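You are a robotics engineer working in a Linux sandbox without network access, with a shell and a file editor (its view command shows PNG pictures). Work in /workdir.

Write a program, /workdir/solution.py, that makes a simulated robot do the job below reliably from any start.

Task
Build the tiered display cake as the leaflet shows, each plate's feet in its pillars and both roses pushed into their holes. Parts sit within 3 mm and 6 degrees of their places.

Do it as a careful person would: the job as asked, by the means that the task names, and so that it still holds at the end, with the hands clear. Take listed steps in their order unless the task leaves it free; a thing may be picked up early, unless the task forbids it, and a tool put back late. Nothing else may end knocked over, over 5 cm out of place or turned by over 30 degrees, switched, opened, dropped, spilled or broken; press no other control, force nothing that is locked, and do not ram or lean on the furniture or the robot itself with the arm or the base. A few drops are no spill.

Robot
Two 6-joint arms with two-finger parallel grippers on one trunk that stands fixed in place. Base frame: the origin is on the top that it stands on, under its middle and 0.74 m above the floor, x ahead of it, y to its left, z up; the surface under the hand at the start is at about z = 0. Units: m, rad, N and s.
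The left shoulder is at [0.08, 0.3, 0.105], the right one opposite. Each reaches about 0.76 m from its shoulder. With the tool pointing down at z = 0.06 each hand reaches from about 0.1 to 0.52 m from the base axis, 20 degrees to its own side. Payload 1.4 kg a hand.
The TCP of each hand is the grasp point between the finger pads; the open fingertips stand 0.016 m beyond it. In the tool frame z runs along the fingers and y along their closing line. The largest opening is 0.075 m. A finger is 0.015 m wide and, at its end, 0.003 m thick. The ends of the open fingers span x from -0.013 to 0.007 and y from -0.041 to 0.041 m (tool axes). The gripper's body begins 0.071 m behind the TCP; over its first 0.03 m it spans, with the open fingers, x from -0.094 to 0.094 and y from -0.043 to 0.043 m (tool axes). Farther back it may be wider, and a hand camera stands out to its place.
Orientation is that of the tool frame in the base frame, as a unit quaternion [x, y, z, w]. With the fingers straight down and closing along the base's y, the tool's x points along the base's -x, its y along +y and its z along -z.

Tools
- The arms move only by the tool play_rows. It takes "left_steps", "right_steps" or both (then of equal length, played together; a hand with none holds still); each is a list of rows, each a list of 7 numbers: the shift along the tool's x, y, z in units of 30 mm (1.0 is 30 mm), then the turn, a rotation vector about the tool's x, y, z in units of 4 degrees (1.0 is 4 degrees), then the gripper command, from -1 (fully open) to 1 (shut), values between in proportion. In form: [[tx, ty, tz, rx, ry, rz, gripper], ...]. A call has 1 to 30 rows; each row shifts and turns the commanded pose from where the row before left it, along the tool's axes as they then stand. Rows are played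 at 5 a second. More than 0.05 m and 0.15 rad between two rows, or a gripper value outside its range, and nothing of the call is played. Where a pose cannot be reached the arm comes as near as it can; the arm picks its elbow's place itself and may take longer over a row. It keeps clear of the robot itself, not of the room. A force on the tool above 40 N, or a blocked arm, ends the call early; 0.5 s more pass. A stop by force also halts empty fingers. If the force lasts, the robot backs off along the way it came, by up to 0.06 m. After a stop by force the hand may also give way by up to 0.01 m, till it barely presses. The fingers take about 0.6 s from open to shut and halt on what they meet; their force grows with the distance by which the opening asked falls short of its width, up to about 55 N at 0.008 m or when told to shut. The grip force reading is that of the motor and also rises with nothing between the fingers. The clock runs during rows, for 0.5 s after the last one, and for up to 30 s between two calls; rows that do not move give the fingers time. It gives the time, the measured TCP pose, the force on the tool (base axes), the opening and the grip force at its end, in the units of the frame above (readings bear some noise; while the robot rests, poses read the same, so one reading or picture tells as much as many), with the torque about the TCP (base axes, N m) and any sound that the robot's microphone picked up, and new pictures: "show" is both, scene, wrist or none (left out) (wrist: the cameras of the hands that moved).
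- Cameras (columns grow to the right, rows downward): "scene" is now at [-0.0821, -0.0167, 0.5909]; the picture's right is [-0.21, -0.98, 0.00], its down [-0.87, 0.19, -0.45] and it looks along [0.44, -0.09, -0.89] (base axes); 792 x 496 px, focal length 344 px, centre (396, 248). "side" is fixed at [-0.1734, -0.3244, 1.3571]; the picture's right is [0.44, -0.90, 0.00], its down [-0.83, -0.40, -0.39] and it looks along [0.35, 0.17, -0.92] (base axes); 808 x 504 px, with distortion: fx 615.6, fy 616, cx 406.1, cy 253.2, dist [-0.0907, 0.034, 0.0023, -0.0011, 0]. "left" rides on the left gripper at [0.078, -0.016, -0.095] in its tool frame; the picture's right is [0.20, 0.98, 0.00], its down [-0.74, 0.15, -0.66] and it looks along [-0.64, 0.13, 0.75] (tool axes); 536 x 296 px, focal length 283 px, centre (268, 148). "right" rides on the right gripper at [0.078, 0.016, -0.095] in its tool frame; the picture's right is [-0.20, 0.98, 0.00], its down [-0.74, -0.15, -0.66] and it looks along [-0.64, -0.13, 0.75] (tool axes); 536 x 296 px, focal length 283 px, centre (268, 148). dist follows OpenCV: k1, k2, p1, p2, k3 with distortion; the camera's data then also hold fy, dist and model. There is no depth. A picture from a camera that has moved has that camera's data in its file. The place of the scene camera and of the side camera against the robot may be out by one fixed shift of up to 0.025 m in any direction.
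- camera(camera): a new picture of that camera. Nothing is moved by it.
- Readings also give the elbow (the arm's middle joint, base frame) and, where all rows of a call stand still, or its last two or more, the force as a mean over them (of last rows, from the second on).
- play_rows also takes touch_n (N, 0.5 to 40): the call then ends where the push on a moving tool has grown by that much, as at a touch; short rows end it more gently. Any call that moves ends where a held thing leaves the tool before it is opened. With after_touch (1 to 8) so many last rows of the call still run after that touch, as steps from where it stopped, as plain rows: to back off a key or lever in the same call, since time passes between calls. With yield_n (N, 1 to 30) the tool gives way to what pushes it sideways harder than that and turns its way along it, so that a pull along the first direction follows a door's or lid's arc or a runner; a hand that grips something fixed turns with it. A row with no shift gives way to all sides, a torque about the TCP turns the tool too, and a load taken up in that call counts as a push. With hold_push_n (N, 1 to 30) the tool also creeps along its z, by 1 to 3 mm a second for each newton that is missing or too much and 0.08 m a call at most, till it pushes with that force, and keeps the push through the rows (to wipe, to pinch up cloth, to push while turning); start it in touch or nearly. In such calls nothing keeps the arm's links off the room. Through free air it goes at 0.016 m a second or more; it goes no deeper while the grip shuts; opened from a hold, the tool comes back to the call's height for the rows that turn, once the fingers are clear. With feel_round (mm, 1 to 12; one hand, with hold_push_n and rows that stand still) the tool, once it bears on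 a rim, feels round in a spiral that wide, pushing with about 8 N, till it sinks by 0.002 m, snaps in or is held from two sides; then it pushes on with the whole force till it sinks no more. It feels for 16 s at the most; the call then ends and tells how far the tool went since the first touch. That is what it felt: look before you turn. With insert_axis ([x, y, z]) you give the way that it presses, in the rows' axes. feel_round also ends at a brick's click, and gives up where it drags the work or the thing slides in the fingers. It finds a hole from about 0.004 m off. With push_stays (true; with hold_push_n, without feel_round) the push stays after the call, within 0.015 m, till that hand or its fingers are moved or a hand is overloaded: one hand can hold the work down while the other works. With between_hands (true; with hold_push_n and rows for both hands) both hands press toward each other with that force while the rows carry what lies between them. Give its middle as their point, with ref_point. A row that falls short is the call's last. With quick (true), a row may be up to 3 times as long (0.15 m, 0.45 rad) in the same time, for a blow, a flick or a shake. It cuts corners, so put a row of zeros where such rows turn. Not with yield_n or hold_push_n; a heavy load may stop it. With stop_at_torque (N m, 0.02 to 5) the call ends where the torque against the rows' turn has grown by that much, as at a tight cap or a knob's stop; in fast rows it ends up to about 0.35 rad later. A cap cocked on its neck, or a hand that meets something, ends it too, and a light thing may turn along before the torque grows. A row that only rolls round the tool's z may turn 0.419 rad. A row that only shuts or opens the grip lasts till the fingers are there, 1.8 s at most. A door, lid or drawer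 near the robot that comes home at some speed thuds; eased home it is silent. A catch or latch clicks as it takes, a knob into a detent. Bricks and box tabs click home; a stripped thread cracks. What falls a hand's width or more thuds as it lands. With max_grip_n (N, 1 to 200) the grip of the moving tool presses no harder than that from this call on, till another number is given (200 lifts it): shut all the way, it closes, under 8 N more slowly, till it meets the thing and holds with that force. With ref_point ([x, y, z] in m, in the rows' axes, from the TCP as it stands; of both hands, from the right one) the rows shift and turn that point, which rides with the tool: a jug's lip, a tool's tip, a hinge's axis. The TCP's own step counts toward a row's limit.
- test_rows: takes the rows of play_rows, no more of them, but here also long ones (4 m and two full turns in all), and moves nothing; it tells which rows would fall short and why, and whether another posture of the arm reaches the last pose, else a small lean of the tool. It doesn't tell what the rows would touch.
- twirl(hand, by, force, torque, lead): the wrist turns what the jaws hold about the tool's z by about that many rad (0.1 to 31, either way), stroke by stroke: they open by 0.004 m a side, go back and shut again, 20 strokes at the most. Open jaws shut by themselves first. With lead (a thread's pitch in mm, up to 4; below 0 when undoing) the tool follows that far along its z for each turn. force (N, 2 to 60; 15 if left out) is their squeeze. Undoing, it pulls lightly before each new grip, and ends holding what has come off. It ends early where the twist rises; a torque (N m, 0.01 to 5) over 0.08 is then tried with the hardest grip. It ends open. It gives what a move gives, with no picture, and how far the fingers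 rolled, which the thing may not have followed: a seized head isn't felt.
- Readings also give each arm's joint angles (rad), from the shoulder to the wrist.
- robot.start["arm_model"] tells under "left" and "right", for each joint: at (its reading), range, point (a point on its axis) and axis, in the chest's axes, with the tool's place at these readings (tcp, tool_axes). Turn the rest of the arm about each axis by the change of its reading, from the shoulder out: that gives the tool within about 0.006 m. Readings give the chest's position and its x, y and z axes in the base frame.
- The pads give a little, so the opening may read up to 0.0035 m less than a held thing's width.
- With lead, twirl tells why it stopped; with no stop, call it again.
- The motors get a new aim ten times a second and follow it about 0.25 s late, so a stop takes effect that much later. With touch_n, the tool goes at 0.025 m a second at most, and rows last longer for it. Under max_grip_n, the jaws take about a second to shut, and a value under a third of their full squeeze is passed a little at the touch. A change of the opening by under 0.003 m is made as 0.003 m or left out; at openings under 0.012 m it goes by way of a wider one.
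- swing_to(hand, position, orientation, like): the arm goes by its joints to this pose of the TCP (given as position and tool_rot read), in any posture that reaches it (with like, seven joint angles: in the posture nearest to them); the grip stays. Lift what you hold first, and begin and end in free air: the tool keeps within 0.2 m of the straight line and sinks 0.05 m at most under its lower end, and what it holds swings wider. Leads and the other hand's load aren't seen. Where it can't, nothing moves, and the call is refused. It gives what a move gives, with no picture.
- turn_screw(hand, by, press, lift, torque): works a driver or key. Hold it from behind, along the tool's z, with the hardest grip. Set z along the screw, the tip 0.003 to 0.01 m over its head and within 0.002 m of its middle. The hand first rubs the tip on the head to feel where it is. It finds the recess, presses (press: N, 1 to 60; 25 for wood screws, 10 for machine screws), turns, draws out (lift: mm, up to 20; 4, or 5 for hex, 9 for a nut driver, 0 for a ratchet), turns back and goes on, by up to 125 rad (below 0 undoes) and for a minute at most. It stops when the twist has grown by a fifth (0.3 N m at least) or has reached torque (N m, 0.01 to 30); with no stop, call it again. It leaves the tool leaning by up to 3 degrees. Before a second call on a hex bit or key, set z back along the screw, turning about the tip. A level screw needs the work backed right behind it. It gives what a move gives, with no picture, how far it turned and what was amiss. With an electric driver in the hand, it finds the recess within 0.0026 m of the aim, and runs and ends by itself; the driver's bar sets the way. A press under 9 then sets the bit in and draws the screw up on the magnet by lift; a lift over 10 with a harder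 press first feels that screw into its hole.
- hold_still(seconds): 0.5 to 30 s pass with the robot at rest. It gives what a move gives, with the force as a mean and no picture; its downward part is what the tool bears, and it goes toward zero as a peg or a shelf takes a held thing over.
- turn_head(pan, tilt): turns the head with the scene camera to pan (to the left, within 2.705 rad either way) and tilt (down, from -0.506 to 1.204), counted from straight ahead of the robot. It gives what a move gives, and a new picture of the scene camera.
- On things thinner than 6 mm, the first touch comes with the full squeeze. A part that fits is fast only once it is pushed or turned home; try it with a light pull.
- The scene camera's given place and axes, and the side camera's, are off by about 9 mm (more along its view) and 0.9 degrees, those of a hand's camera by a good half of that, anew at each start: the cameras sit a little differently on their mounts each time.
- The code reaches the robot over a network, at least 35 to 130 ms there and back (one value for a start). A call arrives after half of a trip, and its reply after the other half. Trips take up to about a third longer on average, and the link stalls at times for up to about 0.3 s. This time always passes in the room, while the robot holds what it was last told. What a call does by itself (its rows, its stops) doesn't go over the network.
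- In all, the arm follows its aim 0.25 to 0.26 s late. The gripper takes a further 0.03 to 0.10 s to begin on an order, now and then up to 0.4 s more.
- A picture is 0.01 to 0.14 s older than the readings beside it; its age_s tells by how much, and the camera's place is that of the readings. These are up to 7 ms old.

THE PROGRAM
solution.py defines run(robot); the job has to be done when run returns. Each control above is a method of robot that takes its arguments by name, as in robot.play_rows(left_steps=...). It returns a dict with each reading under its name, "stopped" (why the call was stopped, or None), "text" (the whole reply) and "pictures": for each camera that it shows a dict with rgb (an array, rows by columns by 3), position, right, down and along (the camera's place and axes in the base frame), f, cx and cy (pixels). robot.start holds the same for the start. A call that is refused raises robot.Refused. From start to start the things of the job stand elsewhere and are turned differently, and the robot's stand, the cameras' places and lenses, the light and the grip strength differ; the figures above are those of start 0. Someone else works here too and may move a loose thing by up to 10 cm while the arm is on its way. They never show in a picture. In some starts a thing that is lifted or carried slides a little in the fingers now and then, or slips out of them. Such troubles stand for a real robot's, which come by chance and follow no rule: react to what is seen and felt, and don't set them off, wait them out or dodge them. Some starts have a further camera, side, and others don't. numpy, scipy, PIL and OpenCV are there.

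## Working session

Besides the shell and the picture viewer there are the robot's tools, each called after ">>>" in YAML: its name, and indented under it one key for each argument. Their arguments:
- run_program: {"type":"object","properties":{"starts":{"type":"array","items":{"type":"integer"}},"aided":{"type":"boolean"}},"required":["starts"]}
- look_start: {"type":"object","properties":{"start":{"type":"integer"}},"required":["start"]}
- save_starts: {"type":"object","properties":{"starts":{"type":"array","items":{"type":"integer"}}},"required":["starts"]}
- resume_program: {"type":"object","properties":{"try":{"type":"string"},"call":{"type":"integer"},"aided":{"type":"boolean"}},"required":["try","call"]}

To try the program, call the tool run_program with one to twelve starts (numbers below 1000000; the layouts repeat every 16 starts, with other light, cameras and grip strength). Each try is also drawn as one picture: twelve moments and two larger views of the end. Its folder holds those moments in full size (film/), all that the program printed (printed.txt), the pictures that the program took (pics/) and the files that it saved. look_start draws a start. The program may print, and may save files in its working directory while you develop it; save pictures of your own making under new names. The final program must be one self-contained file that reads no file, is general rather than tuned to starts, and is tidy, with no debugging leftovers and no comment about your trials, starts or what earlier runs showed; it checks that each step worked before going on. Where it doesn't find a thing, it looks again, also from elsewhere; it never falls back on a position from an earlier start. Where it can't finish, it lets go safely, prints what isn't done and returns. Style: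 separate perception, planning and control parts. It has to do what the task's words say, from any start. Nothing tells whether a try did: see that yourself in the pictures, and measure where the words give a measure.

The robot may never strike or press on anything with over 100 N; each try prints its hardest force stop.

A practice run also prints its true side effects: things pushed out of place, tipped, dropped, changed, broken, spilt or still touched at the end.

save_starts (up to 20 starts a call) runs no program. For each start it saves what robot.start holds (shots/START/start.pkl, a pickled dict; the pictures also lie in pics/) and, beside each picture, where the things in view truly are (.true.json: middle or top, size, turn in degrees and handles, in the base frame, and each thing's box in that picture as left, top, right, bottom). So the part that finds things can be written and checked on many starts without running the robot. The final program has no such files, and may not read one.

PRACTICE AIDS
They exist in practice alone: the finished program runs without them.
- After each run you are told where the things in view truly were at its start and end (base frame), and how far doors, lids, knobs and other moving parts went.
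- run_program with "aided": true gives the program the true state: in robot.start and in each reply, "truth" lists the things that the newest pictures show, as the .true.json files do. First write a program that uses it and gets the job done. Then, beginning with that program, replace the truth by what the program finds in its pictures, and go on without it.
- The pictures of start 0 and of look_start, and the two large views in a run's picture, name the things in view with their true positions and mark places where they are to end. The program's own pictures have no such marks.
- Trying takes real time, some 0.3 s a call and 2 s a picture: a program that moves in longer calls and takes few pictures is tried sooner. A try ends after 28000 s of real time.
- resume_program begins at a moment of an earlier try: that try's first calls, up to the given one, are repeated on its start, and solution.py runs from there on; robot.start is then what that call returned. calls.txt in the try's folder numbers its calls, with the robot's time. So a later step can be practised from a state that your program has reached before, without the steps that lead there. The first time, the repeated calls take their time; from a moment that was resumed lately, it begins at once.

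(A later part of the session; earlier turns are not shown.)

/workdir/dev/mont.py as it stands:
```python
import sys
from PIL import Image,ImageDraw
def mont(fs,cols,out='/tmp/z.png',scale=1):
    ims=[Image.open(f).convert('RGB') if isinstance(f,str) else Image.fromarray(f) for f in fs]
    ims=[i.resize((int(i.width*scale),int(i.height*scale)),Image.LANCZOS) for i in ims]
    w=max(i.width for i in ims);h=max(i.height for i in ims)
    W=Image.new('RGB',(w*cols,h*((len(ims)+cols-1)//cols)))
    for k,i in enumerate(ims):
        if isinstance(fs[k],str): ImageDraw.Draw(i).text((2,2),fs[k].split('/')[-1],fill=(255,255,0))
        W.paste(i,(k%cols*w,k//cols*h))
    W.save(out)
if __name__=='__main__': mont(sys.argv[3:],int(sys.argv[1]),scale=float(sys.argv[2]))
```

```bash
cd /workdir; cat dev/hack_tumble.py dev/hack_only.py dev/build.py; for s in 101 94; do echo == $s; cut -c1-220 runs/055_start$s/log.txt | grep -v "^.\{0,12\}cal " | tail -32; done
```

```text
_travel = Arm.travel; _armed = []; _rng = np.random.default_rng()
def travel(self, space, goal, pace=0.03):
    if self.load and _armed and self.load.shape is _armed[0]:
        _armed.pop(0); way = [self.q] + space.route(self.q, goal)
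        Q = np.concatenate([np.linspace(a, b, 2 + int(norm(a - b) / 0.03)) for a, b in zip(way, way[1:])])
        gone = np.cumsum(np.r_[0, norm(np.diff(self.model.tool(Q)[:, :3, 3], axis=0))])
        self.play(self.aim_for(Q[gone < _rng.uniform(0.05, 0.16)][1::2]), pace, rest=1)
        self.opening = 0.016; self.play([], rest=4); self.opening = 0.0; self.play([], rest=4)
        note('HACK dropped', self.held); self.anchor()
        raise Setback('the held thing left the tool')
    _travel(self, space, goal, pace)
Arm.travel = travel

def run(robot):
    bench = Bench(Rig(robot)); bench.explore(); bench.search([s.name for s in LEAFLET_STEPS if s.shape not in STANDS])
    LEAFLET_STEPS[10] = Step("top tier", TOP, BOTTOM, UP * 0.202); Fitting.ATTEMPTS = 6
    def push_home(self, arm):
        bench.look(); note('HACK over seat', arm.held, np.degrees(wrap(np.arctan2(arm.held.frame[1, 0], arm.held.frame[0, 0]), np.pi / 2)), true_near(arm.held.centre))
        print('over seat', true_near(arm.held.centre)); raise KeyboardInterrupt
    Fitting.push_home = push_home
    n = 10 if _rng.random() < 0.5 else 5
    _armed.append(LEAFLET_STEPS[n].shape); checkpoint(bench, n, 'x')
    _find = Fitting.find
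    def find(self):
        if self.fallen:
            bench.look(); print([(t['centre'], t['tilt']) for t in RIG[0].truth if t['name'][:3] == self.name[:3]]); checkpoint(bench, n, 'fallen', self.last_known)
        return _find(self)
    Fitting.find = find
    try: Fitting(bench, n).carry_out()
    except (KeyboardInterrupt, Setback) as e: print('end', e)
import glob,sys,re
src=''.join(open(f).read() for f in sorted(glob.glob('/workdir/src/*.py')))
if sys.argv[1:]==['final']:
    src=''.join(l for l in src.splitlines(True) if not l.rstrip().endswith('#D')).replace('\n         bench.','\n        bench.')
else:
    src+=open('/workdir/dev/dbg.py').read()+''.join(open(f).read() if f.endswith('.py') else '\nSTATE=%r\n'%__import__('base64').b64encode(open(f,'rb').read()) for f in sys.argv[1:])+'''
_run=run
def run(robot):
    t=time.process_time()
    try: _run(Counted(robot))
    except Exception: note(traceback.format_exc()); print(traceback.format_exc()[-600:])
    note('cpu',time.process_time()-t,'rss',__import__('resource').getrusage(0).ru_maxrss>>10)
'''
compile(src,'solution.py','exec'); open('/workdir/solution.py','w').write(src); print(len(src.splitlines()),'lines')
== 101
c63 overview < [ 0.2995 -0.2584  0.0363] tilt 0.3 az 26 s 0.86> [< [0.5692 0.0434 0.1335] tilt 30.0 az -1 s 0.85> < [0.3082 0.0351 0.0119] tilt 0.0 az -29 s 0.78>] 
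c64 stock [<pink rose [0.2015 0.2402 0.0189] tilt 0.0 az -115 s 0.92> <red rose [ 0.4853 -0.422   0.0122] tilt 54.4 az 121 s 0.93> <tall pillar [0.1262 0.1278 0.0305] tilt 0.2 az -2 s 0.71> <tall pillar [0.2023 0.117  0.
c64 checkpoint 5 x 
c66 tier located < [ 0.292  -0.5008  0.0627] tilt 0.0 az 77 s 0.81> TRUE middle cake tier [0.29, -0.5, 0.063] tilt 0 yaw -90.0  #30
c66 stock []  #31
c66 pick right 6.39 0.026 [ 0.9981 -0.0325 -0.0524] [-0.      0.9986 -0.0523  0.074  -0.002   0.0001] 
c71 hover < [ 0.2919 -0.5009  0.063 ] tilt 0.1 az 92 s 0.79> 0.754 TRUE middle cake tier [0.29, -0.5, 0.063] tilt 0 yaw -90.0  #32
c74 closing [ 0.0134 -0.0536 -0.1093 -0.0288 -0.147   0.0269] 
c75 gripped 0.0035 
c79 onward left 4.19 True [ 0.5095 -0.8605  0.    ] [ 0.3698 -0.0094  0.1401] 
c82 HACK dropped < [ 0.3168 -0.4651  0.1216] tilt 2.5 az -12 s 0.81> 
c82 anchoring right [ 0.3  0.2 -0.4  0.2  0.2 -1.1] 2.35 
c83 SETBACK the held thing left the tool  
c86 checkpoint 5 fallen < [ 0.3172 -0.4658  0.1216] tilt 2.6 az 0 s 0.81> 
c89 stock [<middle tier [ 0.371  -0.4356  0.0454] tilt 18.9 az 22 s 0.65>]  #33
c91 stock [<middle tier [ 0.371  -0.4354  0.0455] tilt 19.0 az 22 s 0.73> <red rose [ 0.4739 -0.4106  0.0191] tilt 0.0 az -163 s 0.70>]  #34
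c93 located <middle tier [ 0.371  -0.4354  0.0455] tilt 19.0 az 22 s 0.73> <middle tier [ 0.3703 -0.4358  0.0458] tilt 19.1 az 22 s 0.74> TRUE middle cake tier [0.369, -0.435, 0.045] tilt 19 yaw -113.0  #35 #36
c93 pick right 6.8 0.018 [ 0.8764  0.3542 -0.3264] [-0.      1.     -0.      0.     -0.002   0.0824] 
c96 hover <middle tier [ 0.3704 -0.4358  0.0459] tilt 19.0 az 22 s 0.72> 0.681 TRUE middle cake tier [0.369, -0.435, 0.045] tilt 19 yaw -113.0  #37
c101 closing [-0.6161 -0.4844  0.3658  0.157  -0.2166 -0.0737] 
c102 gripped 0.0035 
c105 onward left 4.17 True [ 0.7928 -0.6095  0.    ] [0.4536 0.2275 0.1365] 
c105 SETBACK the right arm has no clear way  
c106 onward left 4.19 True [ 0.6767 -0.7363  0.    ] [0.4391 0.2232 0.1396] 
c106 SETBACK the right arm has no clear way  
c106 onward left 4.2 True [ 0.639  -0.7692  0.    ] [0.389  0.12   0.1426] 
c106 SETBACK the right arm has no clear way  
c106 onward left 4.24 True [ 0.1365 -0.9906  0.    ] [0.367  0.0367 0.149 ] 
c106 SETBACK the right arm has no clear way  
c106 onward left 4.32 True [ 0.3931 -0.9195  0.    ] [0.4629 0.1675 0.1657] 
c106 SETBACK the right arm has no clear way  
c106 cpu 157 rss 244 
== 94
c69 checkpoint 5 x 
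c71 tier located < [ 0.2902 -0.4496  0.0626] tilt 0.0 az -166 s 0.75> TRUE middle cake tier [0.29, -0.45, 0.063] tilt 0 yaw -90.0  #30
c71 stock []  #31
c71 pick right 7.28 0.026 [ 0.996   0.0726 -0.0516] [-0.      0.9986 -0.0523  0.074  -0.002   0.0001] 
c75 hover < [ 0.2902 -0.4495  0.0629] tilt 0.1 az -175 s 0.74> 0.747 TRUE middle cake tier [0.29, -0.45, 0.063] tilt 0 yaw -90.0  #32
c79 closing [ 0.1788 -0.3923 -0.1628  0.0285  0.1739 -0.148 ] 
c80 gripped 0.0037 
c83 onward left 4.18 True [ 0.5308 -0.8475  0.    ] [0.4075 0.1255 0.1387] 
c86 HACK dropped < [ 0.3155 -0.4483  0.1187] tilt 2.9 az -18 s 0.75> 
c86 anchoring right [ 0.4 -0.3  0.1 -0.9 -0.3 -0.7] 2.93 
c87 SETBACK the held thing left the tool  
c90 checkpoint 5 fallen < [ 0.3153 -0.4499  0.1154] tilt 2.7 az -14 s 0.75> 
c93 stock [<middle tier [ 0.3635 -0.393   0.0448] tilt 18.9 az 27 s 0.68>]  #33
c95 stock [<middle tier [ 0.3633 -0.3929  0.045 ] tilt 18.9 az 27 s 0.73>]  #34
c98 located <middle tier [ 0.3633 -0.3929  0.045 ] tilt 18.9 az 27 s 0.73> <middle tier [ 0.3631 -0.3935  0.0455] tilt 19.0 az 27 s 0.75> TRUE middle cake tier [0.363, -0.393, 0.045] tilt 19 yaw -112.0  #35 #36
c98 pick right 5.68 0.026 [ 0.7132  0.6258 -0.3156] [ 0.      1.     -0.      0.0674 -0.002   0.0389] 
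c103 hover <middle tier [ 0.3631 -0.3935  0.0455] tilt 19.0 az 27 s 0.70> 0.598 TRUE middle cake tier [0.363, -0.393, 0.045] tilt 19 yaw -112.0  #37
c107 closing [-0.4942 -0.5173 -0.448   0.3908 -0.0302 -0.0848] 
c108 gripped 0.0035 
c112 onward left 4.18 True [ 0.5676 -0.8233  0.    ] [0.4142 0.1244 0.1386] 
c112 SETBACK the right arm has no clear way  
c113 onward left 4.19 True [ 0.6097 -0.7926  0.    ] [0.4446 0.0956 0.1376] 
c113 SETBACK the right arm has no clear way  
c115 stock [<short pillar [ 0.4862 -0.1573  0.0067] tilt 92.1 az 167 s 0.62> <short pillar [ 0.3921 -0.0011  0.007 ] tilt 91.0 az -84 s 0.52>]  #38
c117 stock [<short pillar [ 0.3926 -0.0009  0.007 ] tilt 90.4 az -84 s 0.56> <tall pillar [0.4371 0.0495 0.0344] tilt 0.4 az 4 s 0.52> <tall pillar [0.4043 0.1303 0.0341] tilt 0.3 az 6 s 0.52> <tall pillar [0.3653 0.3231
c117 onward left 4.25 True [ 0.4946 -0.8691  0.    ] [0.3444 0.1212 0.1515] 
c119 SETBACK the right arm has no clear way  
c119 onward left 4.34 True [ 0.721 -0.693 -0.   ] [0.4661 0.252  0.1697] 
c119 SETBACK the right arm has no clear way  
c119 onward left 4.48 True [ 0.7807 -0.6249  0.    ] [0.3975 0.2536 0.1976] 
c119 SETBACK the right arm has no clear way  
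c119 cpu 150 rss 260 
```

```bash
cd /workdir; cat dev/rigat.py dev/dbg.py dev/lib.py; ls runs/055_start101; for s in 92 106 102; do echo == $s; cut -c1-250 runs/055_start$s/log.txt | grep -v "^.\{0,12\}cal " | tail -26; done
```

```text
def put(bench,x,held=None,hand=None):
    """Puts the bench's arms where a record has them."""
    for arm,q,w in zip(bench.rig.arms,x['q'],x['widths']):
        m=q.copy()
        for _ in range(4): m+=q-arm.model.true_joints(m-arm.model.offsets)
        p=arm.model.as_read(m); r=bench.rig.reading
        r[arm.hand+'_position']=p[:3,3]; r[arm.hand+'_tool_rot']=Rotation.from_matrix(p[:3,:3]).as_quat(); r[arm.hand+'_width']=w; arm.command=p
    if held: a=bench.rig.arm(hand); a.load=held.moved(inverse(a.tool)); bench.tiers.pop(held.shape,None)
def state_before(r,call): 
    f=[f for f in sorted(glob.glob(rundir(r)+'/state_*.pkl')) if int(f[-8:-4])<=call][-1]
    return _U(open(f,'rb')).load()[1]

import pickle, time, traceback, os, re
np.set_printoptions(precision=4, suppress=True, linewidth=220)
_N = [0]; RIG = []; TRUTH = []
def _fmt(a):
    if isinstance(a, (float, np.floating)): return '%.3g' % a
    if isinstance(a, Thing): return '<%s %s tilt %.1f az %.0f s %.2f>' % (a.name, a.centre, np.degrees(np.arccos(np.clip(a.axis[2], -1, 1))), np.degrees(np.arctan2(a.axis[1], a.axis[0])), a.score)
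    if isinstance(a, list): return '[' + ' '.join(map(_fmt, a)) + ']'
    return str(a)
SHAPES = lambda: {k: v for k, v in globals().items() if isinstance(v, Shape)} | {'S0':STANDS[MIDDLE],'S1':STANDS[TOP],'B0':BRACKETS[MIDDLE],'B1':BRACKETS[TOP],'B2':BRACKETS[RACK]}
def _pack(t): return (next((k for k, v in SHAPES().items() if v is t.shape), None), t.frame, t.name, t.score)
def note(*a, view=None, things=(), others=()):
    tag = ''
    for v in ([] if view is None else view if isinstance(view, list) else [view]):
        _N[0] += 1; tag += ' #%d' % _N[0]
        with open('views.pkl', 'ab') as f:
            pickle.dump(dict(n=_N[0], png=cv2.imencode('.png', v.rgb)[1], q=v.q, widths=v.widths, tag=str(a[0]), call=v.call, cam=v.cam, frame=v.frame, f=v.focal, middle=v.middle, balance=v.balance, bulk=v.bulk.__dict__, truth=v.truth, things=[_pack(t) for t in things if t], others=[_pack(t) for t in others]), f)
    with open('log.txt', 'a') as f: print('c%d' % RIG[0].calls, *map(_fmt, a), tag, file=f)
class Counted:
    def __init__(s, robot): s.r = robot; s.calls = 0; s.start = robot.start; s.Refused = robot.Refused; s.truth = robot.start.get('truth'); RIG[:] = [s]; [s.start.setdefault('pictures', {}).update(robot.camera(camera=c)['pictures']) for c in ('left', 'right', 'scene') if c not in s.start.get('pictures', {})]
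    def __getattr__(s, n):
        def call(**k):
            s.calls += 1; o = getattr(s.r, n)(**k); s.last = o
            if n == 'camera': s.truth = o.get('truth')
            extra = [l for l in o['text'].split('\n') if re.search(r'sound|click|thud|short|keeps clear|crack', l) and 'pillar' not in l]
            if o.get('stopped') or extra: note('!!', n, o.get('stopped'), extra)
            return o
        return call
_look = Rig.look
def look(self, arm=None):
    v = _look(self, arm); v.call = RIG[0].calls; v.cam = arm.hand if arm else 'scene'; v.truth = RIG[0].truth; v.q = [a.q for a in self.arms]; v.widths = [a.width for a in self.arms]; return v
Rig.look = look
def true_near(p):
    T = RIG[0].truth or []
    t = min(T, key=lambda t: norm(p - np.array(t['centre'])), default=None)
    return t and 'TRUE %s %s tilt %s yaw %s' % (t['name'], t['centre'], t['tilt'], t['yaw'])
_play = Arm.play
def play(self, corners, *a, **k):
    try: _play(self, corners, *a, **k)
    finally:
        with open('trace.txt', 'a') as f: print('c%d' % RIG[0].calls, self.hand, traceback.extract_stack(limit=2)[0].name, (self.tool[:3, 3] * 1e3).round(1), 'lead', (gap(self.tool, self.model.tool(self.aim)) * ([1e3] * 3 + [57.3] * 3)).round(1), 'q', np.degrees(self.q).round(0), np.degrees(self.aim - self.q).round(1), 'F', self.read('wrist_force'), 'w', self.width, file=f)
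Arm.play = play
class _P(pickle.Pickler):
    def persistent_id(s, o):
        if isinstance(o, Shape): return next((k for k, v in SHAPES().items() if v is o), None)
        if isinstance(o, np.ndarray) and o.shape == (296, 536, 3): return '*pic'
        if isinstance(o, Counted): return '*robot'
        if isinstance(o, View): return '*none' if not any(o is t[0] for t in s.tips.values()) else None
        if isinstance(o, type) and globals().get(o.__name__) is o: return o.__name__
class _U(pickle.Unpickler):
    def find_class(s, m, n): return Exception if n == 'Refused' else super().find_class(m, n)
    def persistent_load(s, k): return RIG[0] if k == '*robot' else np.zeros((296, 536, 3), 'uint8') if k == '*pic' else None if k == '*none' else SHAPES().get(k) or globals()[k]
def checkpoint(bench, *more):
    for v, _, _ in bench.calibration.tips.values():
        for k in ('colour', 'hue', 'contrast', 'likeness', 'rgb', 'truth'): v.__dict__.pop(k, None)
    with open('state_%04d.pkl' % RIG[0].calls, 'wb') as f: p = _P(f); p.tips = bench.calibration.tips; p.dump((RIG[0].calls, bench, *more))
    note('checkpoint', *more)
def restore(bench, steps):
    if 'STATE' not in globals(): return bench, steps
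    import io, base64
    RIG[0].calls, bench, done, *more = _U(io.BytesIO(base64.b64decode(STATE))).load(); bench.rig.take(RIG[0].start); bench.explored = True
    return bench, done
import glob,pickle,sys,time,json
sys.path.insert(0,'/workdir/dev')
for _f in sorted(glob.glob('/workdir/src/*.py')): exec(compile(open(_f).read(),_f,'exec'))
np.set_printoptions(precision=3,suppress=True,linewidth=200)
from mont import mont
def draw(view,things,s=2,others=(),mask=False,crop=None):
    im=cv2.resize(view.rgb,None,fx=s,fy=s,interpolation=cv2.INTER_CUBIC)
    if mask:
        v,u=np.mgrid[0:view.size[1]:2,0:view.size[0]:2]; h=view.bulk.hides(view.eye,view.eye+view.rays(np.c_[u.ravel(),v.ravel()])*2).reshape(u.shape)
        for c in cv2.findContours(h.astype('uint8'),cv2.RETR_LIST,cv2.CHAIN_APPROX_SIMPLE)[0]: cv2.polylines(im,[c*2*s],True,(255,0,255))
    for t in things:
        o=Outline(t,view,[x for x in list(things)+list(others) if x is not t])
        if not len(o.points): continue
        m,p=o.measure(2)
        for px,q in zip(o.pixels,p*np.exp(-.5*m*m)): cv2.circle(im,tuple(np.rint(((px+.5)*s-.5)*16).astype(int)),12,(0,0,255) if q>.3 else (255,0,0),-1,cv2.LINE_AA,4)
        cv2.putText(im,f'{t.name} {t.score:.2f}',tuple((view.project(t.centre)*s+[10,10]).astype(int)),0,.45,(0,255,255))
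    if crop:
        c=(view.project(things[0].centre)*s); im=cv2.getRectSubPix(im,(crop*s,crop*s),tuple(map(float,np.rint(c)+.5)))
    return im
def picframe(p): return pose(Rotation.from_matrix(np.c_[p['right'],p['down'],p['along']]).as_matrix(),p['position'])
ARMS={h:ArmModel(h) for h in HANDS}
def logview(l,C=None):
    o=l['last']; v=View(l['pic'],picframe(l['pic']),None)
    A={h:ArmModel(h) for h in HANDS}
    if C is not None:
        A[l['cam']].base=C@inverse(v.frame)@A[l['cam']].base; v.frame=C
    v.bulk=Bulk([(A[h],A[h].joints(o[h+'_joint angles']),o[h+'_width']) for h in HANDS]); return v
def bundle(pairs,fixed={},pose_sig=(.01,.1),others=lambda t,v:()):
    """pairs: (thing, view). Solves dr,dz per circle. fixed: {(r,z):(fix_r,fix_z)}"""
    keys={};blocks=[]
    for t,v in pairs:
        o=Outline(t,v,others(t,v)); 
        if len(o.points)<12: continue
        m,p=o.measure(3); P=apply(inverse(t.frame),o.points); sh=t.shape
        d=np.abs(norm(P[:,None,:2]-sh.origins[:,:2])-sh.start)+np.abs(P[:,None,2]-sh.origins[:,2]); c=d.argmin(1); ok=d.min(1)<1e-6
        loc=(o.points-v.eye)@v.frame[:3,:3]; sl=v.focal*np.c_[o.normals,-(o.normals*loc[:,:2]).sum(1)/loc[:,2]]/loc[:,2:]@v.frame[:3,:3].T
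        A=np.c_[sl,np.cross(o.points-t.frame[:3,3],sl)]; B=np.zeros((len(A),80)); sl=sl@t.frame[:3,:3]
        for i in np.where(ok)[0]:
            og=sh.origins[c[i]]; k=(round(sh.start[c[i]]*1e3,1),round(og[2]*1e3,1)); j=keys.setdefault(k,len(keys))
            B[i,2+2*j]=sl[i]@unit((P[i]-og)*[1,1,0])*MM; B[i,3+2*j]=sl[i,2]*MM; B[i,int(og[2]<0)]=sl[i]@(np.sign(og)*[1,1,0])*MM
        blocks.append((A[ok],B[ok],m[ok],p[ok]))
    left=[b[2] for b in blocks]
    for sc in (2,1,.7,.7):
        H=np.eye(80)*.05; g=np.zeros(80)
        for k,f in fixed.items():
            for a in (0,1):
                if f[a] and k in keys: H[2+2*keys[k]+a,2+2*keys[k]+a]=1e9
        S=[]
        for (A,B,m,p),l in zip(blocks,left):
            w=p/(1+(l/sc)**2); Ai=np.linalg.inv(A.T@(w[:,None]*A)+np.diag(np.repeat(1/np.array(pose_sig)**2,3))); AB=A.T@(w[:,None]*B)
            H+=B.T@(w[:,None]*B)-AB.T@Ai@AB; g+=B.T@(w*m)-AB.T@Ai@A.T@(w*m); S.append((w,Ai))
        x=np.linalg.solve(H,g); left=[m-B@x-A@Ai@A.T@(w*(m-B@x)) for (A,B,m,p),(w,Ai) in zip(blocks,S)]
    sd=np.sqrt(np.diag(np.linalg.inv(H))); Ball=np.concatenate([b[1] for b in blocks]); l=np.concatenate(left); p=np.concatenate([b[3] for b in blocks])
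    print('views',len(blocks),'holes %+.2f±%.2f feet %+.2f±%.2f'%(x[0],sd[0],x[1],sd[1]))
    for k,j in sorted(keys.items(),key=lambda a:a[0][::-1]):
        s=Ball[:,2+2*j]!=0; print('  (%5.1f,%5.1f) -> r %.2f±%.2f z %.2f±%.2f  n %d plain %.2f med %.2f'%(*k,k[0]+x[2+2*j],sd[2+2*j],k[1]+x[3+2*j],sd[3+2*j],s.sum(),p[s].mean(),np.median(abs(l[s]))))
def truth_of(s):
    T=[]
    for f in glob.glob(f'/workdir/shots/{s%16}/pics/*.true.json'):
        for t in json.load(open(f))['things']:
            if not any(t['centre']==u['centre'] for u in T): T.append(t)
    return T
SH={k:v for k,v in list(globals().items()) if isinstance(v,Shape)}|{'S0':STANDS[MIDDLE],'S1':STANDS[TOP],'B0':BRACKETS[MIDDLE],'B1':BRACKETS[TOP],'B2':BRACKETS[RACK]}
def note(*a,**k): pass
def true_near(p): return ''
def rundir(r): return sorted(glob.glob(f'/workdir/runs/*{r}'))[-1]
def records(r):
    d=rundir(r); out={}
    with open(d+'/views.pkl','rb') as f:
        while True:
            try: x=pickle.load(f); x['dir']=d; out[x['n']]=x
            except EOFError: return out
def unpack(L): return [Thing(SH[k],f,n,s) for k,f,n,s in L if k]
def recview(x):
    b=Bulk.__new__(Bulk); b.__dict__.update(x['bulk'])
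    if 'png' in x: rgb=cv2.imdecode(x['png'],1)
    else:
        calls=[int(l.split()[0]) for l in open(x['dir']+'/calls.txt') if 'camera' in l]
        files=sorted([f for f in glob.glob(x['dir']+'/pics/*.png') if '/000_' not in f],key=lambda f:int(f.split('/')[-1].split('_')[0]))
        rgb=cv2.imread(files[calls.index(x['call'])])[...,::-1].copy()
    return View(dict(rgb=rgb,f=x['f'],cx=x['middle'][0]+.5,cy=x['middle'][1]+.5),x['frame'],b,x['balance'])
def layout(s):
    T=truth_of(s); th={}; loose=[]
    for t in T:
        c=np.array(t['centre']); n=t['name']
        if 'tier' in n:
            sh={'b':BOTTOM,'m':MIDDLE,'t':TOP}[n[0]]; th[sh]=Thing(sh,shift([c[0],c[1],0 if sh is BOTTOM else STAND_HEIGHT]),n)
            if sh in STANDS: th[STANDS[sh]]=Thing(STANDS[sh],th[sh].frame)
        elif n=='leaflet':
            f=pose(turn(2,(t['yaw']+90)*DEG)@turn(1,LEAFLET_LEAN),c); th[LEAFLET]=Thing(LEAFLET,shift([-.022,0,0])@f@shift(-LEAFLET.middle))
        elif 'pillar' in n or 'rose' in n:
            sh=ROSE if 'rose' in n else TALL if 'tall' in n else SHORT; ti=t['tilt']*DEG
            loose.append(Thing(sh,axis_frame(ring(np.sin(ti),np.cos(ti),(t['yaw']-90)*DEG),c)@shift(-sh.middle),n.replace('sugar ','')))
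    th[RACK]=Thing(RACK,shift(th[BOTTOM].frame[:3,3]+[0,.285,0]))
    th[BRACKETS[RACK]]=Thing(BRACKETS[RACK],th[RACK].frame)
    return th,loose
class _U(pickle.Unpickler):
    def persistent_load(s,k): return None if k in('*robot','*none') else np.zeros((296,536,3),'uint8') if k=='*pic' else SH.get(k) or globals()[k]
def state(r,n=0): return _U(open(sorted(glob.glob(rundir(r)+'/state_*.pkl'))[n],'rb')).load()[1]
class Refused(Exception): pass
calls.txt
film
film.png
log.txt
pics
printed.txt
solution.py
state_0064.pkl
state_0086.pkl
trace.txt
views.pkl
== 92
c75 hover < [ 0.2887 -0.398   0.0629] tilt 0.3 az -169 s 0.76> 0.748 TRUE middle cake tier [0.29, -0.4, 0.063] tilt 0 yaw -90.0  #32
c79 closing [ 0.3586 -0.5151 -0.3329  0.1151  0.1483 -0.1072] 
c80 gripped 0.0037 
c82 onward left 4.2 True [ 0.5089 -0.8608  0.    ] [0.4492 0.1874 0.141 ] 
c85 HACK dropped < [ 0.3269 -0.3337  0.1395] tilt 3.9 az 7 s 0.76> 
c85 anchoring right [ 0.   0.8  0.2 -1.  -0.1 -0.6] 2.34 
c86 SETBACK the held thing left the tool  
c89 checkpoint 5 fallen < [ 0.3263 -0.3331  0.1395] tilt 3.8 az 14 s 0.76> 
c92 stock []  #33
c94 stock [<middle tier [0.3663 0.4634 0.1207] tilt 46.2 az 90 s 0.44> <middle tier [ 0.3292 -0.3265  0.0522] tilt 16.6 az 43 s 0.73> <pink rose [0.1983 0.0725 0.0189] tilt 0.0 az 170 s 0.67> <red rose [0.4259 0.1747 0.0121] tilt 54.4 az -178 s 0.92>
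c96 stock [<middle tier [0.3235 0.2551 0.0688] tilt 109.7 az 90 s 0.50> <short pillar [0.2467 0.3415 0.006 ] tilt 90.8 az -136 s 0.71> <short pillar [0.398  0.3329 0.009 ] tilt 90.3 az -21 s 0.67>]  #35
c98 stock [<middle tier [0.2956 0.2021 0.101 ] tilt 66.7 az -0 s 0.49> <pink rose [0.2018 0.0754 0.0125] tilt 53.6 az 63 s 0.57> <tall pillar [0.4243 0.2253 0.03  ] tilt 0.8 az -14 s 0.63> <short pillar [0.2466 0.3419 0.0095] tilt 90.6 az -137 s 0.85
c100 stock [<middle tier [0.334  0.2016 0.1684] tilt 89.7 az -0 s 0.47> <red rose [0.4117 0.1727 0.0187] tilt 0.0 az 143 s 0.43> <tall pillar [0.4254 0.2264 0.0285] tilt 0.3 az -1 s 0.65> <short pillar [0.2478 0.3423 0.009 ] tilt 90.4 az -136 s 0.74>
c102 located <middle tier [0.334  0.2016 0.1684] tilt 89.7 az -0 s 0.47> <middle tier [0.3462 0.1992 0.2074] tilt 78.0 az 112 s 0.20> TRUE tall pillar [0.425, 0.224, 0.032] tilt 0 yaw -166.0  #38 #39
c102 SETBACK two pictures of it do not agree  
c104 anchoring left [-0.9  0.1  0.3 -0.1  0.2 -0.6] 0 
c106 stock []  #40
c108 stock [<middle tier [0.272  0.1504 0.1046] tilt 96.7 az 180 s 0.53>]  #41
c111 stock [<middle tier [0.2495 0.1429 0.1711] tilt 61.1 az -0 s 0.57> <pink rose [0.2072 0.0748 0.0195] tilt 177.9 az 160 s 0.59> <tall pillar [0.178  0.0993 0.0284] tilt 0.5 az -91 s 0.64>]  #42
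c114 located <middle tier [0.2495 0.1429 0.1711] tilt 61.1 az -0 s 0.57> <middle tier [0.2512 0.1423 0.1684] tilt 61.0 az -0 s 0.33> TRUE tall pillar [0.177, 0.099, 0.032] tilt 0 yaw 41.0  #43 #44
c114 SETBACK two pictures of it do not agree  
c117 stock [<middle tier [0.3261 0.1359 0.0971] tilt 84.0 az -0 s 0.61> <middle tier [0.3112 0.1365 0.2398] tilt 84.0 az -0 s 0.56> <red rose [0.4112 0.1698 0.0191] tilt 0.0 az -120 s 0.85> <tall pillar [0.4326 0.0965 0.0303] tilt 0.3 az 3 s 0.67> <t
c117 SETBACK the left arm has no clear way  
c117 SETBACK the left arm has no clear way  
c117 SETBACK the left arm has no clear way  
c117 cpu 227 rss 227 
== 106
c99 stock []  #36
c101 stock []  #37
c101 SETBACK it is not where it was  
c102 anchoring right [-0.8  0.   0.   0.3  0.9 -0.6] 0 
c104 stock [<middle tier [ 0.1943 -0.1104  0.0677] tilt 110.4 az 7 s 0.56>]  #38
c106 located <middle tier [ 0.1943 -0.1104  0.0677] tilt 110.4 az 7 s 0.56> <middle tier [ 0.1949 -0.1111  0.0679] tilt 110.3 az 7 s 0.61> TRUE middle cake tier [0.194, -0.11, 0.067] tilt 110 yaw 137.0  #39 #40
c106 pick right 0.0493 0.026 [-0.3564  0.5244 -0.7733] [ 0.    -1.     0.     0.074  0.002  0.   ] 
c110 hover <middle tier [ 0.1948 -0.1112  0.0679] tilt 110.4 az 7 s 0.62> 0.659 TRUE middle cake tier [0.194, -0.11, 0.067] tilt 110 yaw 137.0  #41
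c116 closing [-0.4487  0.1097 -0.1331 -0.1189  0.1742  0.1035] 
c117 gripped 0.0034 
c119 onward right 0.036 False [0.9775 0.2109 0.    ] [0.2937 0.0217 0.116 ] 
c120 !! play_rows stopped in row 14 (right hand): the held thing left the tool; the commanded pose is now the measured one [] 
c120 anchoring right [-20.3  18.9  -3.4   0.4   6.5   7.6] 2.92 
c121 SETBACK the right arm's move ended early: stopped in row 14 (right hand): the held thing left the tool; the commanded pose is now the measured one  
c124 stock [<middle tier [0.3009 0.1396 0.0043] tilt 176.1 az 109 s 0.44> <middle tier [0.2961 0.1752 0.1241] tilt 70.3 az -0 s 0.48> <pink rose [0.42   0.1655 0.0187] tilt 0.0 az 141 s 0.91> <red rose [0.1751 0.1604 0.0186] tilt 0.0 az 2 s 0.60> <ta
c126 stock [<tall pillar [0.3975 0.3808 0.0312] tilt 0.4 az 92 s 0.57> <short pillar [0.3143 0.4118 0.0077] tilt 90.8 az 100 s 0.54>]  #43
c127 checkpoint 5 fallen <middle tier [ 0.1421 -0.0952  0.1409] tilt 90.9 az 32 s 0.61> 
c131 stock []  #44
c134 stock [<middle tier [0.2671 0.1529 0.1242] tilt 58.8 az 0 s 0.42> <red rose [0.1747 0.1601 0.0188] tilt 0.0 az -66 s 0.74> <short pillar [0.2022 0.2651 0.0083] tilt 89.9 az -86 s 0.54> <short pillar [0.2302 0.1429 0.009 ] tilt 90.4 az -128 s 0.4
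c138 stock [<middle tier [0.3207 0.1394 0.1969] tilt 85.1 az 0 s 0.45>]  #46
c139 anchoring right [ 0.   0.9 -1.3  0.5  0.4  0.1] 0 
c141 stock []  #47
c141 SETBACK it is not where it was  
c141 SETBACK no camera can get a sight of the place  
c141 SETBACK no camera can get a sight of the place  
c141 cpu 184 rss 227 
== 102
c85 onward right 1.91 False [ 0.9611  0.2763 -0.0002] [ 0.2963 -0.1527  0.204 ] 
c88 HACK dropped < [ 0.4601 -0.4011  0.1378] tilt 6.8 az -64 s 0.62> 
c88 anchoring right [ 0.1  0.4 -0.4  1.3  0.1  1.3] 0.955 
c89 SETBACK the held thing left the tool  
c92 checkpoint 10 fallen < [ 0.4605 -0.4014  0.138 ] tilt 7.0 az -64 s 0.62> 
c95 stock [<top tier [ 0.3671 -0.3629  0.0293] tilt 174.0 az -131 s 0.50>]  #33
c97 stock [<top tier [ 0.3697 -0.3597  0.0311] tilt 133.5 az 43 s 0.48>]  #34
c99 located <top tier [ 0.3697 -0.3597  0.0311] tilt 133.5 az 43 s 0.48> <top tier [ 0.3664 -0.3626  0.0292] tilt 173.7 az -129 s 0.47> TRUE top cake tier [0.366, -0.362, 0.028] tilt 174 yaw -124.0  #35 #36
c99 SETBACK no hand can take it where it lies  
c102 tier located <top tier [ 0.3663 -0.3621  0.0291] tilt 173.7 az -130 s 0.48> TRUE top cake tier [0.366, -0.362, 0.028] tilt 174 yaw -124.0  #37
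c105 tier located <top tier [ 0.3663 -0.3617  0.0293] tilt 173.7 az -130 s 0.56> TRUE top cake tier [0.366, -0.362, 0.028] tilt 174 yaw -124.0  #38
c105 stock []  #39
c105 SETBACK no hand can take it where it lies  
c107 stock [<red rose [0.4071 0.0747 0.0118] tilt 54.5 az -151 s 0.66> <short pillar [ 0.4072 -0.017   0.008 ] tilt 90.6 az -142 s 0.62>]  #40
c110 stock [<short pillar [ 0.4062 -0.0164  0.01  ] tilt 91.7 az -142 s 0.71> <short pillar [ 0.1936 -0.0362  0.0056] tilt 90.4 az -65 s 0.45>]  #41
c112 tier located <top tier [ 0.3664 -0.362   0.0293] tilt 173.8 az -129 s 0.57> TRUE top cake tier [0.366, -0.362, 0.028] tilt 174 yaw -124.0  #42
c112 stock []  #43
c112 SETBACK no hand can take it where it lies  
c114 tier located <top tier [ 0.3665 -0.362   0.0293] tilt 173.8 az -130 s 0.58> TRUE top cake tier [0.366, -0.362, 0.028] tilt 174 yaw -124.0  #44
c114 stock []  #45
c114 SETBACK no hand can take it where it lies  
c116 tier located <top tier [ 0.367  -0.3622  0.0292] tilt 173.9 az -130 s 0.50> TRUE top cake tier [0.366, -0.362, 0.028] tilt 174 yaw -124.0  #46
c118 tier located <top tier [ 0.3657 -0.3619  0.0294] tilt 173.8 az -130 s 0.48> TRUE top cake tier [0.366, -0.362, 0.028] tilt 174 yaw -124.0  #47
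c120 tier located <top tier [ 0.3657 -0.3625  0.0293] tilt 173.9 az -130 s 0.48> TRUE top cake tier [0.366, -0.362, 0.028] tilt 174 yaw -124.0  #48
c120 SETBACK it is not where it was  
c120 cpu 98.5 rss 214 
```

```bash
cd /workdir; cat src/d_find.py; sed -n 120,217p src/b_shapes.py
```

```text
# The stretch of table (x, y) on which things are looked for.
AREA = np.array([[-0.06, -0.68], [0.62, 0.6]])
QUARTER = np.arange(-45, 45, 15) * DEG
DOWN = unit([[0.01, 0, -1]])


def best(things):
    return max(things, key=lambda thing: thing.score, default=None)


def area_spots(spacing):
    return np.c_[tuple(grid(*(np.arange(low, high, spacing) for low, high in AREA.T), [0.0]))]


def find_fixture(shape, view, yaws, height=0.0, lean=0.0, others=(), unsure=0.001):
    """Searches the whole table for a large thing that stands at a known height."""
    base = pose(turn(1, lean), UP * height)
    mark = apply(base, (shape.middle if lean else UP * shape.top)[None])
    spots = area_spots(0.05)
    spots = spots[view.shows(spots + mark, others) & (view.like(shape.material, view.project(spots + mark)) > 0.5)]
    guesses = [slide(Thing(shape, pose(turn(2, yaw), spot) @ base), view, 0.035, others)
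               for spot in spots for yaw in yaws]
    guesses.sort(key=lambda thing: -thing.score)
    return best(fit(guess, [view], near(guess.frame, [0.02, 0.02, unsure], [unsure, unsure, 0.2]),
                    others, (10, 7, 4, 2.5, 2))
                for guess in guesses[:4])


def stack_motion(stack, centre, view):
    """The motion on the table that takes a stack of things to a new centre and turns it as the view shows it."""
    def support(motion):
        moved = [thing.moved(motion) for thing in stack]
        return sum(fit(thing, [view], near(thing.frame, 1 * MM, 0.3 * DEG),
                       [other for other in moved if other is not thing], (3, 2)).support
                   for thing in moved)

    return max(pose(turn(2, np.arange(-45, 45, 1.5) * DEG), centre * [1, 1, 0]) @ shift(stack[0].centre * [-1, -1, 0]),
               key=support)


def resting_poses(shape, spot, tilts=None):
    """The ways in which a part can rest with its middle over a spot."""
    for tilt in np.array(tilts or RESTING_TILTS[shape]) * DEG:
        radius, height = (shape.profile - shape.middle[1:]).T
        lift = (radius * np.sin(tilt) - height * np.cos(tilt)).max()
        for azimuth in np.arange(0, 360, 15 if shape in PILLARS else 30) * DEG if 0 < tilt < 3 else [0.0]:
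            yield axis_frame(ring(np.sin(tilt), np.cos(tilt), azimuth), spot + UP * lift) @ shift(-shape.middle)


def resting_belief(thing, height=3 * MM):
    """A belief that a part keeps its tilt and height, which gives way to plain evidence."""
    tilt = (6 if thing.shape is ROSE and thing.axis[2] < 0.9 else 1.5) * DEG

    def belief(frame):
        moved = Thing(thing.shape, frame).centre - thing.centre
        turned = gap(thing.frame, frame)[3:]
        firm = np.r_[moved[2] / height, turned[:2] / tilt]
        return np.r_[moved[:2] / 0.01, turned[2] / 0.3, 2 * np.arcsinh(firm / 2)]
    return belief


def fit_resting(guess, views, others, reaches):
    """The pose of a loose part. A fallen tier may lean on anything and be turned any way about its axis."""
    if guess.shape not in STANDS:
        return fit(guess, views, resting_belief(guess), others, reaches)
    rough = fit(guess, views, near(guess.frame, 0.02, 0.3), others, (14, 12, 10, 7, 4, 2.5))
    spun = rough.frame @ pose(turn(2, np.arange(0, 90 if rough.score > 0.35 else 1, 9) * DEG))
    return best(fit(replace(rough, frame=frame), views, near(frame, 5 * MM, 0.1), others) for frame in spun)


def part_name(thing, view):
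    if thing.shape is not ROSE:
        return {**TIER_NAMES, **PILLARS}[thing.shape]
    column, row = np.rint(view.project(thing.at(UP * 0.012))).astype(int)
    half = int(0.016 / view.pixel_size(thing.centre))
    patch = np.s_[max(row - half, 0):row + half, max(column - half, 0):column + half]
    weights = view.likeness[PETAL][patch] * view.colour[patch][..., 0] + 1e-6
    return "red rose" if np.average(view.hue[0][patch], weights=weights) > 1.15 else "pink rose"


def backdrop(eye, rays, things):
    """How far each ray goes before it meets one of the things or the table, and what it meets."""
    distances, materials = eye[2] / np.maximum(-rays[:, 2], 1e-3), np.full(len(rays), OPEN)
    for thing in things:
        ahead = np.flatnonzero(norm(np.cross(thing.centre - eye, rays)) < thing.shape.reach)
        distance, material = thing.cast(eye, rays[ahead])
        nearer = distance < distances[ahead]
        distances[ahead[nearer]] = distance[nearer]
        materials[ahead[nearer]] = material[nearer] if thing.shape in FACES else VAGUE
    return distances, materials


def levels_under(view, pixel, fixtures):
    """The heights of the faces on which a part that is seen at a pixel may lie."""
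    levels = []
    for level in [0.0] + [thing.frame[2, 3] + face for thing in fixtures for face in FACES.get(thing.shape, ())]:
        spot = view.on_level(pixel, level + 0.012)
        drop = backdrop(spot, DOWN, fixtures)[0][0]
        if abs(drop - 0.012) < 3 * MM and all(thing.shape.distance(thing.local(spot)) > -8 * MM for thing in fixtures):
            levels.append(level)
    return levels or [0.0]


# What gives a part away: a material, the shapes that have it, the backdrops that hide it, and its least half width.
CLUES = [(PETAL, [ROSE], [RIBBON, VAGUE], 4 * MM), (WHITE, [TALL, SHORT], PALE + [VAGUE, DARK], 4 * MM)]
# On a cake, only its gold band shows a pillar.
BAND_CLUES = {shape: [(GOLD, [shape], [OPEN, WOOD, GOLD, RIM, DARK, VAGUE], 1 * MM)] for shape in PILLARS}
TIER_CLUES = {shape: [(GOLD, [shape], [WOOD, GOLD, RIM, VAGUE], 12 * MM), (CREAM, [shape], PALE + [VAGUE], 9 * MM)]
              for shape in STANDS}


def find_parts(view, fixtures, farthest, clues):
    """The loose parts that a view shows by these clues."""
    step = 2
    pixels = np.stack(np.meshgrid(*(np.arange(0, n, step) for n in view.size)), -1)
    rays = view.rays(pixels)
    distance, behind = (x.reshape(pixels.shape[:2]) for x in backdrop(view.eye, rays.reshape(-1, 3), fixtures))
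    ground = view.eye + distance[..., None] * rays
    inside = (((ground[..., :2] > AREA[0]) & (ground[..., :2] < AREA[1])).all(-1) & (norm(ground) > 0.07)
              & (distance < farthest))
    inside[inside] = view.shows(ground[inside])
    found, light = [], ndimage.gaussian_filter(view.colour[::step, ::step, 0], 2) ** 2
    for material, shapes, alike, thinnest in clues:
        mask = ndimage.binary_fill_holes((view.likeness[material, ::step, ::step] > 0.6) & ndimage.binary_erosion(
            inside & ~np.isin(behind, alike), iterations=2))
        for _ in range(24 if material == WHITE else 4):
            for part in found:
                covered = np.zeros_like(mask)
                covered[mask] = part.cast(view.eye, rays[mask])[1] != OPEN
                mask &= ~ndimage.binary_dilation(covered, iterations=2)
            thickness = ndimage.distance_transform_edt(mask) * step * distance / view.focal
            seed = np.unravel_index(np.argmax(ndimage.gaussian_filter(thickness, 1) * (thickness >= thinnest) * light),
                                    mask.shape)
            if thickness[seed] < thinnest:
                break
            apart, is_band = norm(rays - rays[seed]) * distance[seed], material == GOLD and shapes[0] in PILLARS
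            pixel = pixels[mask & (apart < (0.012 if is_band else 7.5 * thinnest))].mean(0)
            part = explain_patch([view], pixel, shapes, fixtures + found, levels_under(view, pixel, fixtures), is_band)
            mask &= apart > max(0.01, 2.5 * thinnest)
            if part.score > 0.42 and all(norm(part.centre - other.centre) > 0.014 for other in found + fixtures):
                found.append(part)
    return found


def explain_patch(views, pixel, shapes, others, levels, is_band=False):
    """The part and pose that best account for a patch of the first view, and suit the other views."""
    fits = []
    for level in np.arange(0, 0.21, 0.04) if shapes[0] in STANDS else levels:
        guesses = []
        for shape in shapes:
            for frame in resting_poses(shape, UP * level):
                guess = Thing(shape, frame)
                mark = guess.at(UP * (shape.top - 6 * MM)) if is_band else guess.centre
                guess = guess.moved(shift(views[0].on_level(pixel, mark[2]) - mark))
                guess = slide(guess, views[0], 0.01 if is_band else 0.018, others)
                guess.score += sum(slide(guess, view, 2.5 * MM, others).score for view in views[1:])
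                guesses.append(guess)
        guesses.sort(key=lambda thing: -thing.score)
        fits += [fit_resting(guess, views, others, (4, 2.5, 1.5)) for guess in guesses[:12 if is_band else 5]]
    return best(replace(part, score=part.score * min(1.0, 0.3 + Outline(part, views[0], others).share),
                        name=part_name(part, views[0])) for part in fits)
        if self.radius < 0.03:
            heights = np.linspace(self.bottom + 2 * MM, self.top - 0.6 * self.radius, 8)
            centres = heights[:, None] * UP
            return centres, np.minimum(self.radius, 0.55 * (heights - self.bottom))
        angles, cake = np.arange(0, 360, 12) * DEG, self.profile[-2, 0] + 3 * MM
        layers = [(ring(self.radius - 2 * MM, 2 * MM, angles), 2.5 * MM), (self.feet - 3 * MM * UP, 4 * MM),
                  (ring(cake - 15 * MM, self.top - 16 * MM, angles[::3]), 19 * MM)]
        return np.concatenate([c for c, _ in layers]), np.concatenate([np.full(len(c), r) for c, r in layers])


def box_distance(beyond):
    return norm(np.maximum(beyond, 0)) + np.minimum(beyond.max(-1), 0)


def square(half):
    return [(half, half), (-half, half), (-half, -half), (half, -half)]


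def drum(radius, bottom, top):
    return Turned([(0, bottom, VAGUE), (radius, bottom, VAGUE), (radius, top, VAGUE), (0, top, VAGUE)])


def pillar_shape(collar, shaft, peg, height):
    return Turned([(0, -13, WHITE), (peg - 1.5, -13, WHITE), (peg, -9, WHITE), (peg, 0, WHITE), (collar, 0, WHITE),
                   (collar, 3, WHITE), (shaft, 6, WHITE), (shaft, height - 10, WHITE), (collar, height - 10, WHITE),
                   (collar, height - 7.5, WHITE), (collar, height - 4.5, GOLD), (collar, height, WHITE),
                   (5.5, height, WHITE), (4, height - 2.5, WHITE), (4, height - 11, DARK), (0, height - 11, DARK)])


def tier_shape(plate, thick, cake, ribbon, height, holes, feet=()):
    face, edge = (GOLD, RIM) if feet else (MARBLE, MARBLE)
    return Turned([(0, 0, SHADE), (plate, 0, SHADE), (plate, thick, edge), (cake + 2.5, thick, face),
                   (cake + 2.5, thick + 3, VAGUE), (cake, thick + 5, VAGUE), (cake, ribbon, RIBBON),
                   (cake, height - 3, CREAM), (cake - 1, height - 1, CREAM), (cake - 3, height, CREAM),
                   (0, height, CREAM)], holes, feet)


TALL = pillar_shape(11, 8, 4, 50)
SHORT = pillar_shape(9, 6.8, 3.7, 40)
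ROSE = Turned([(0, -13, WHITE), (1.4, -13, WHITE), (2.8, -9, WHITE), (2.8, 0, WHITE), (10, 0, LEAF), (12, 3, LEAF),
               (13.2, 3, PETAL), (15.2, 8, PETAL), (16.5, 17, PETAL),
               (12, 21.5, PETAL), (4, 24.5, PETAL), (0, 24.5, PETAL)])
BOTTOM = tier_shape(115, 10, 95, 27, 64, [(x, y, 4.7) for x, y in square(36.8)] + [(0, 0, 3.2)])
MIDDLE = tier_shape(78, 4, 61.9, 19.7, 48, [(x, y, 3.8) for x, y in square(21.9)], square(36.8))
TOP = tier_shape(55, 4, 39, 19.7, 42, [(0, 0, 3.3)], square(21.9))
TIER_NAMES = {BOTTOM: "bottom tier", MIDDLE: "middle tier", TOP: "top tier"}
PILLARS = {TALL: "tall pillar", SHORT: "short pillar"}
RESTING_TILTS = {ROSE: (0, 54, 84, 120, 150, 180), **dict.fromkeys(PILLARS, (0, 90, 180)),
                 **dict.fromkeys((MIDDLE, TOP), (0, 30, 60, 85, 110, 145, 180))}
STAND_HEIGHT = 42 * MM
STANDS = {MIDDLE: drum(57, -42, -7), TOP: drum(38, -42, -7)}
WEIGHTS = {MIDDLE: 2.8, TOP: 1.2}
RACK = Board((106, 258, 20), WOOD)
BRACKETS = {MIDDLE: Board((22, 164, 7), VAGUE), TOP: Board((22, 124, 7), VAGUE), RACK: Board((154, 24, 7), VAGUE)}
# The heights of the faces on which a stray part may come to lie.
FACES = {RACK: [RACK.top], **{tier: [tier.profile[2, 1], tier.top] for tier in (BOTTOM, MIDDLE, TOP)}}
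LEAFLET, LEAFLET_LEAN = Board((3, 420, 305), WHITE), 30 * DEG


@dataclass(eq=False)
class Thing:
    """A body where it was last seen, and how plainly the pictures showed it there."""
    shape: Shape
    frame: np.ndarray
    name: str = ""
    score: float = 0.0
    marks: tuple = ()    # for each view, how plainly it showed each edge point
    covariance: np.ndarray = None

    @property
    def support(self):
        """How much of the pictures this pose explains, beyond what chance would."""
        return sum((marks - 0.15).sum() for marks in self.marks)

    @property
    def scores(self):
        """The score in each view; NaN where little of the thing was in sight."""
        return np.array([marks.mean() if len(marks) > 20 else np.nan for marks in self.marks])

    @property
    def axis(self):
        return self.frame[:3, 2]

    @property
    def centre(self):
        return self.at(self.shape.middle)

    def at(self, points):
        return points @ self.frame[:3, :3].T + self.frame[:3, 3]

    def local(self, points):
        return (points - self.frame[:3, 3]) @ self.frame[:3, :3]

    def moved(self, motion):
        return replace(self, frame=motion @ self.frame)

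    def cast(self, eye, rays):
        return self.shape.cast(self.local(eye), rays @ self.frame[:3, :3])
```

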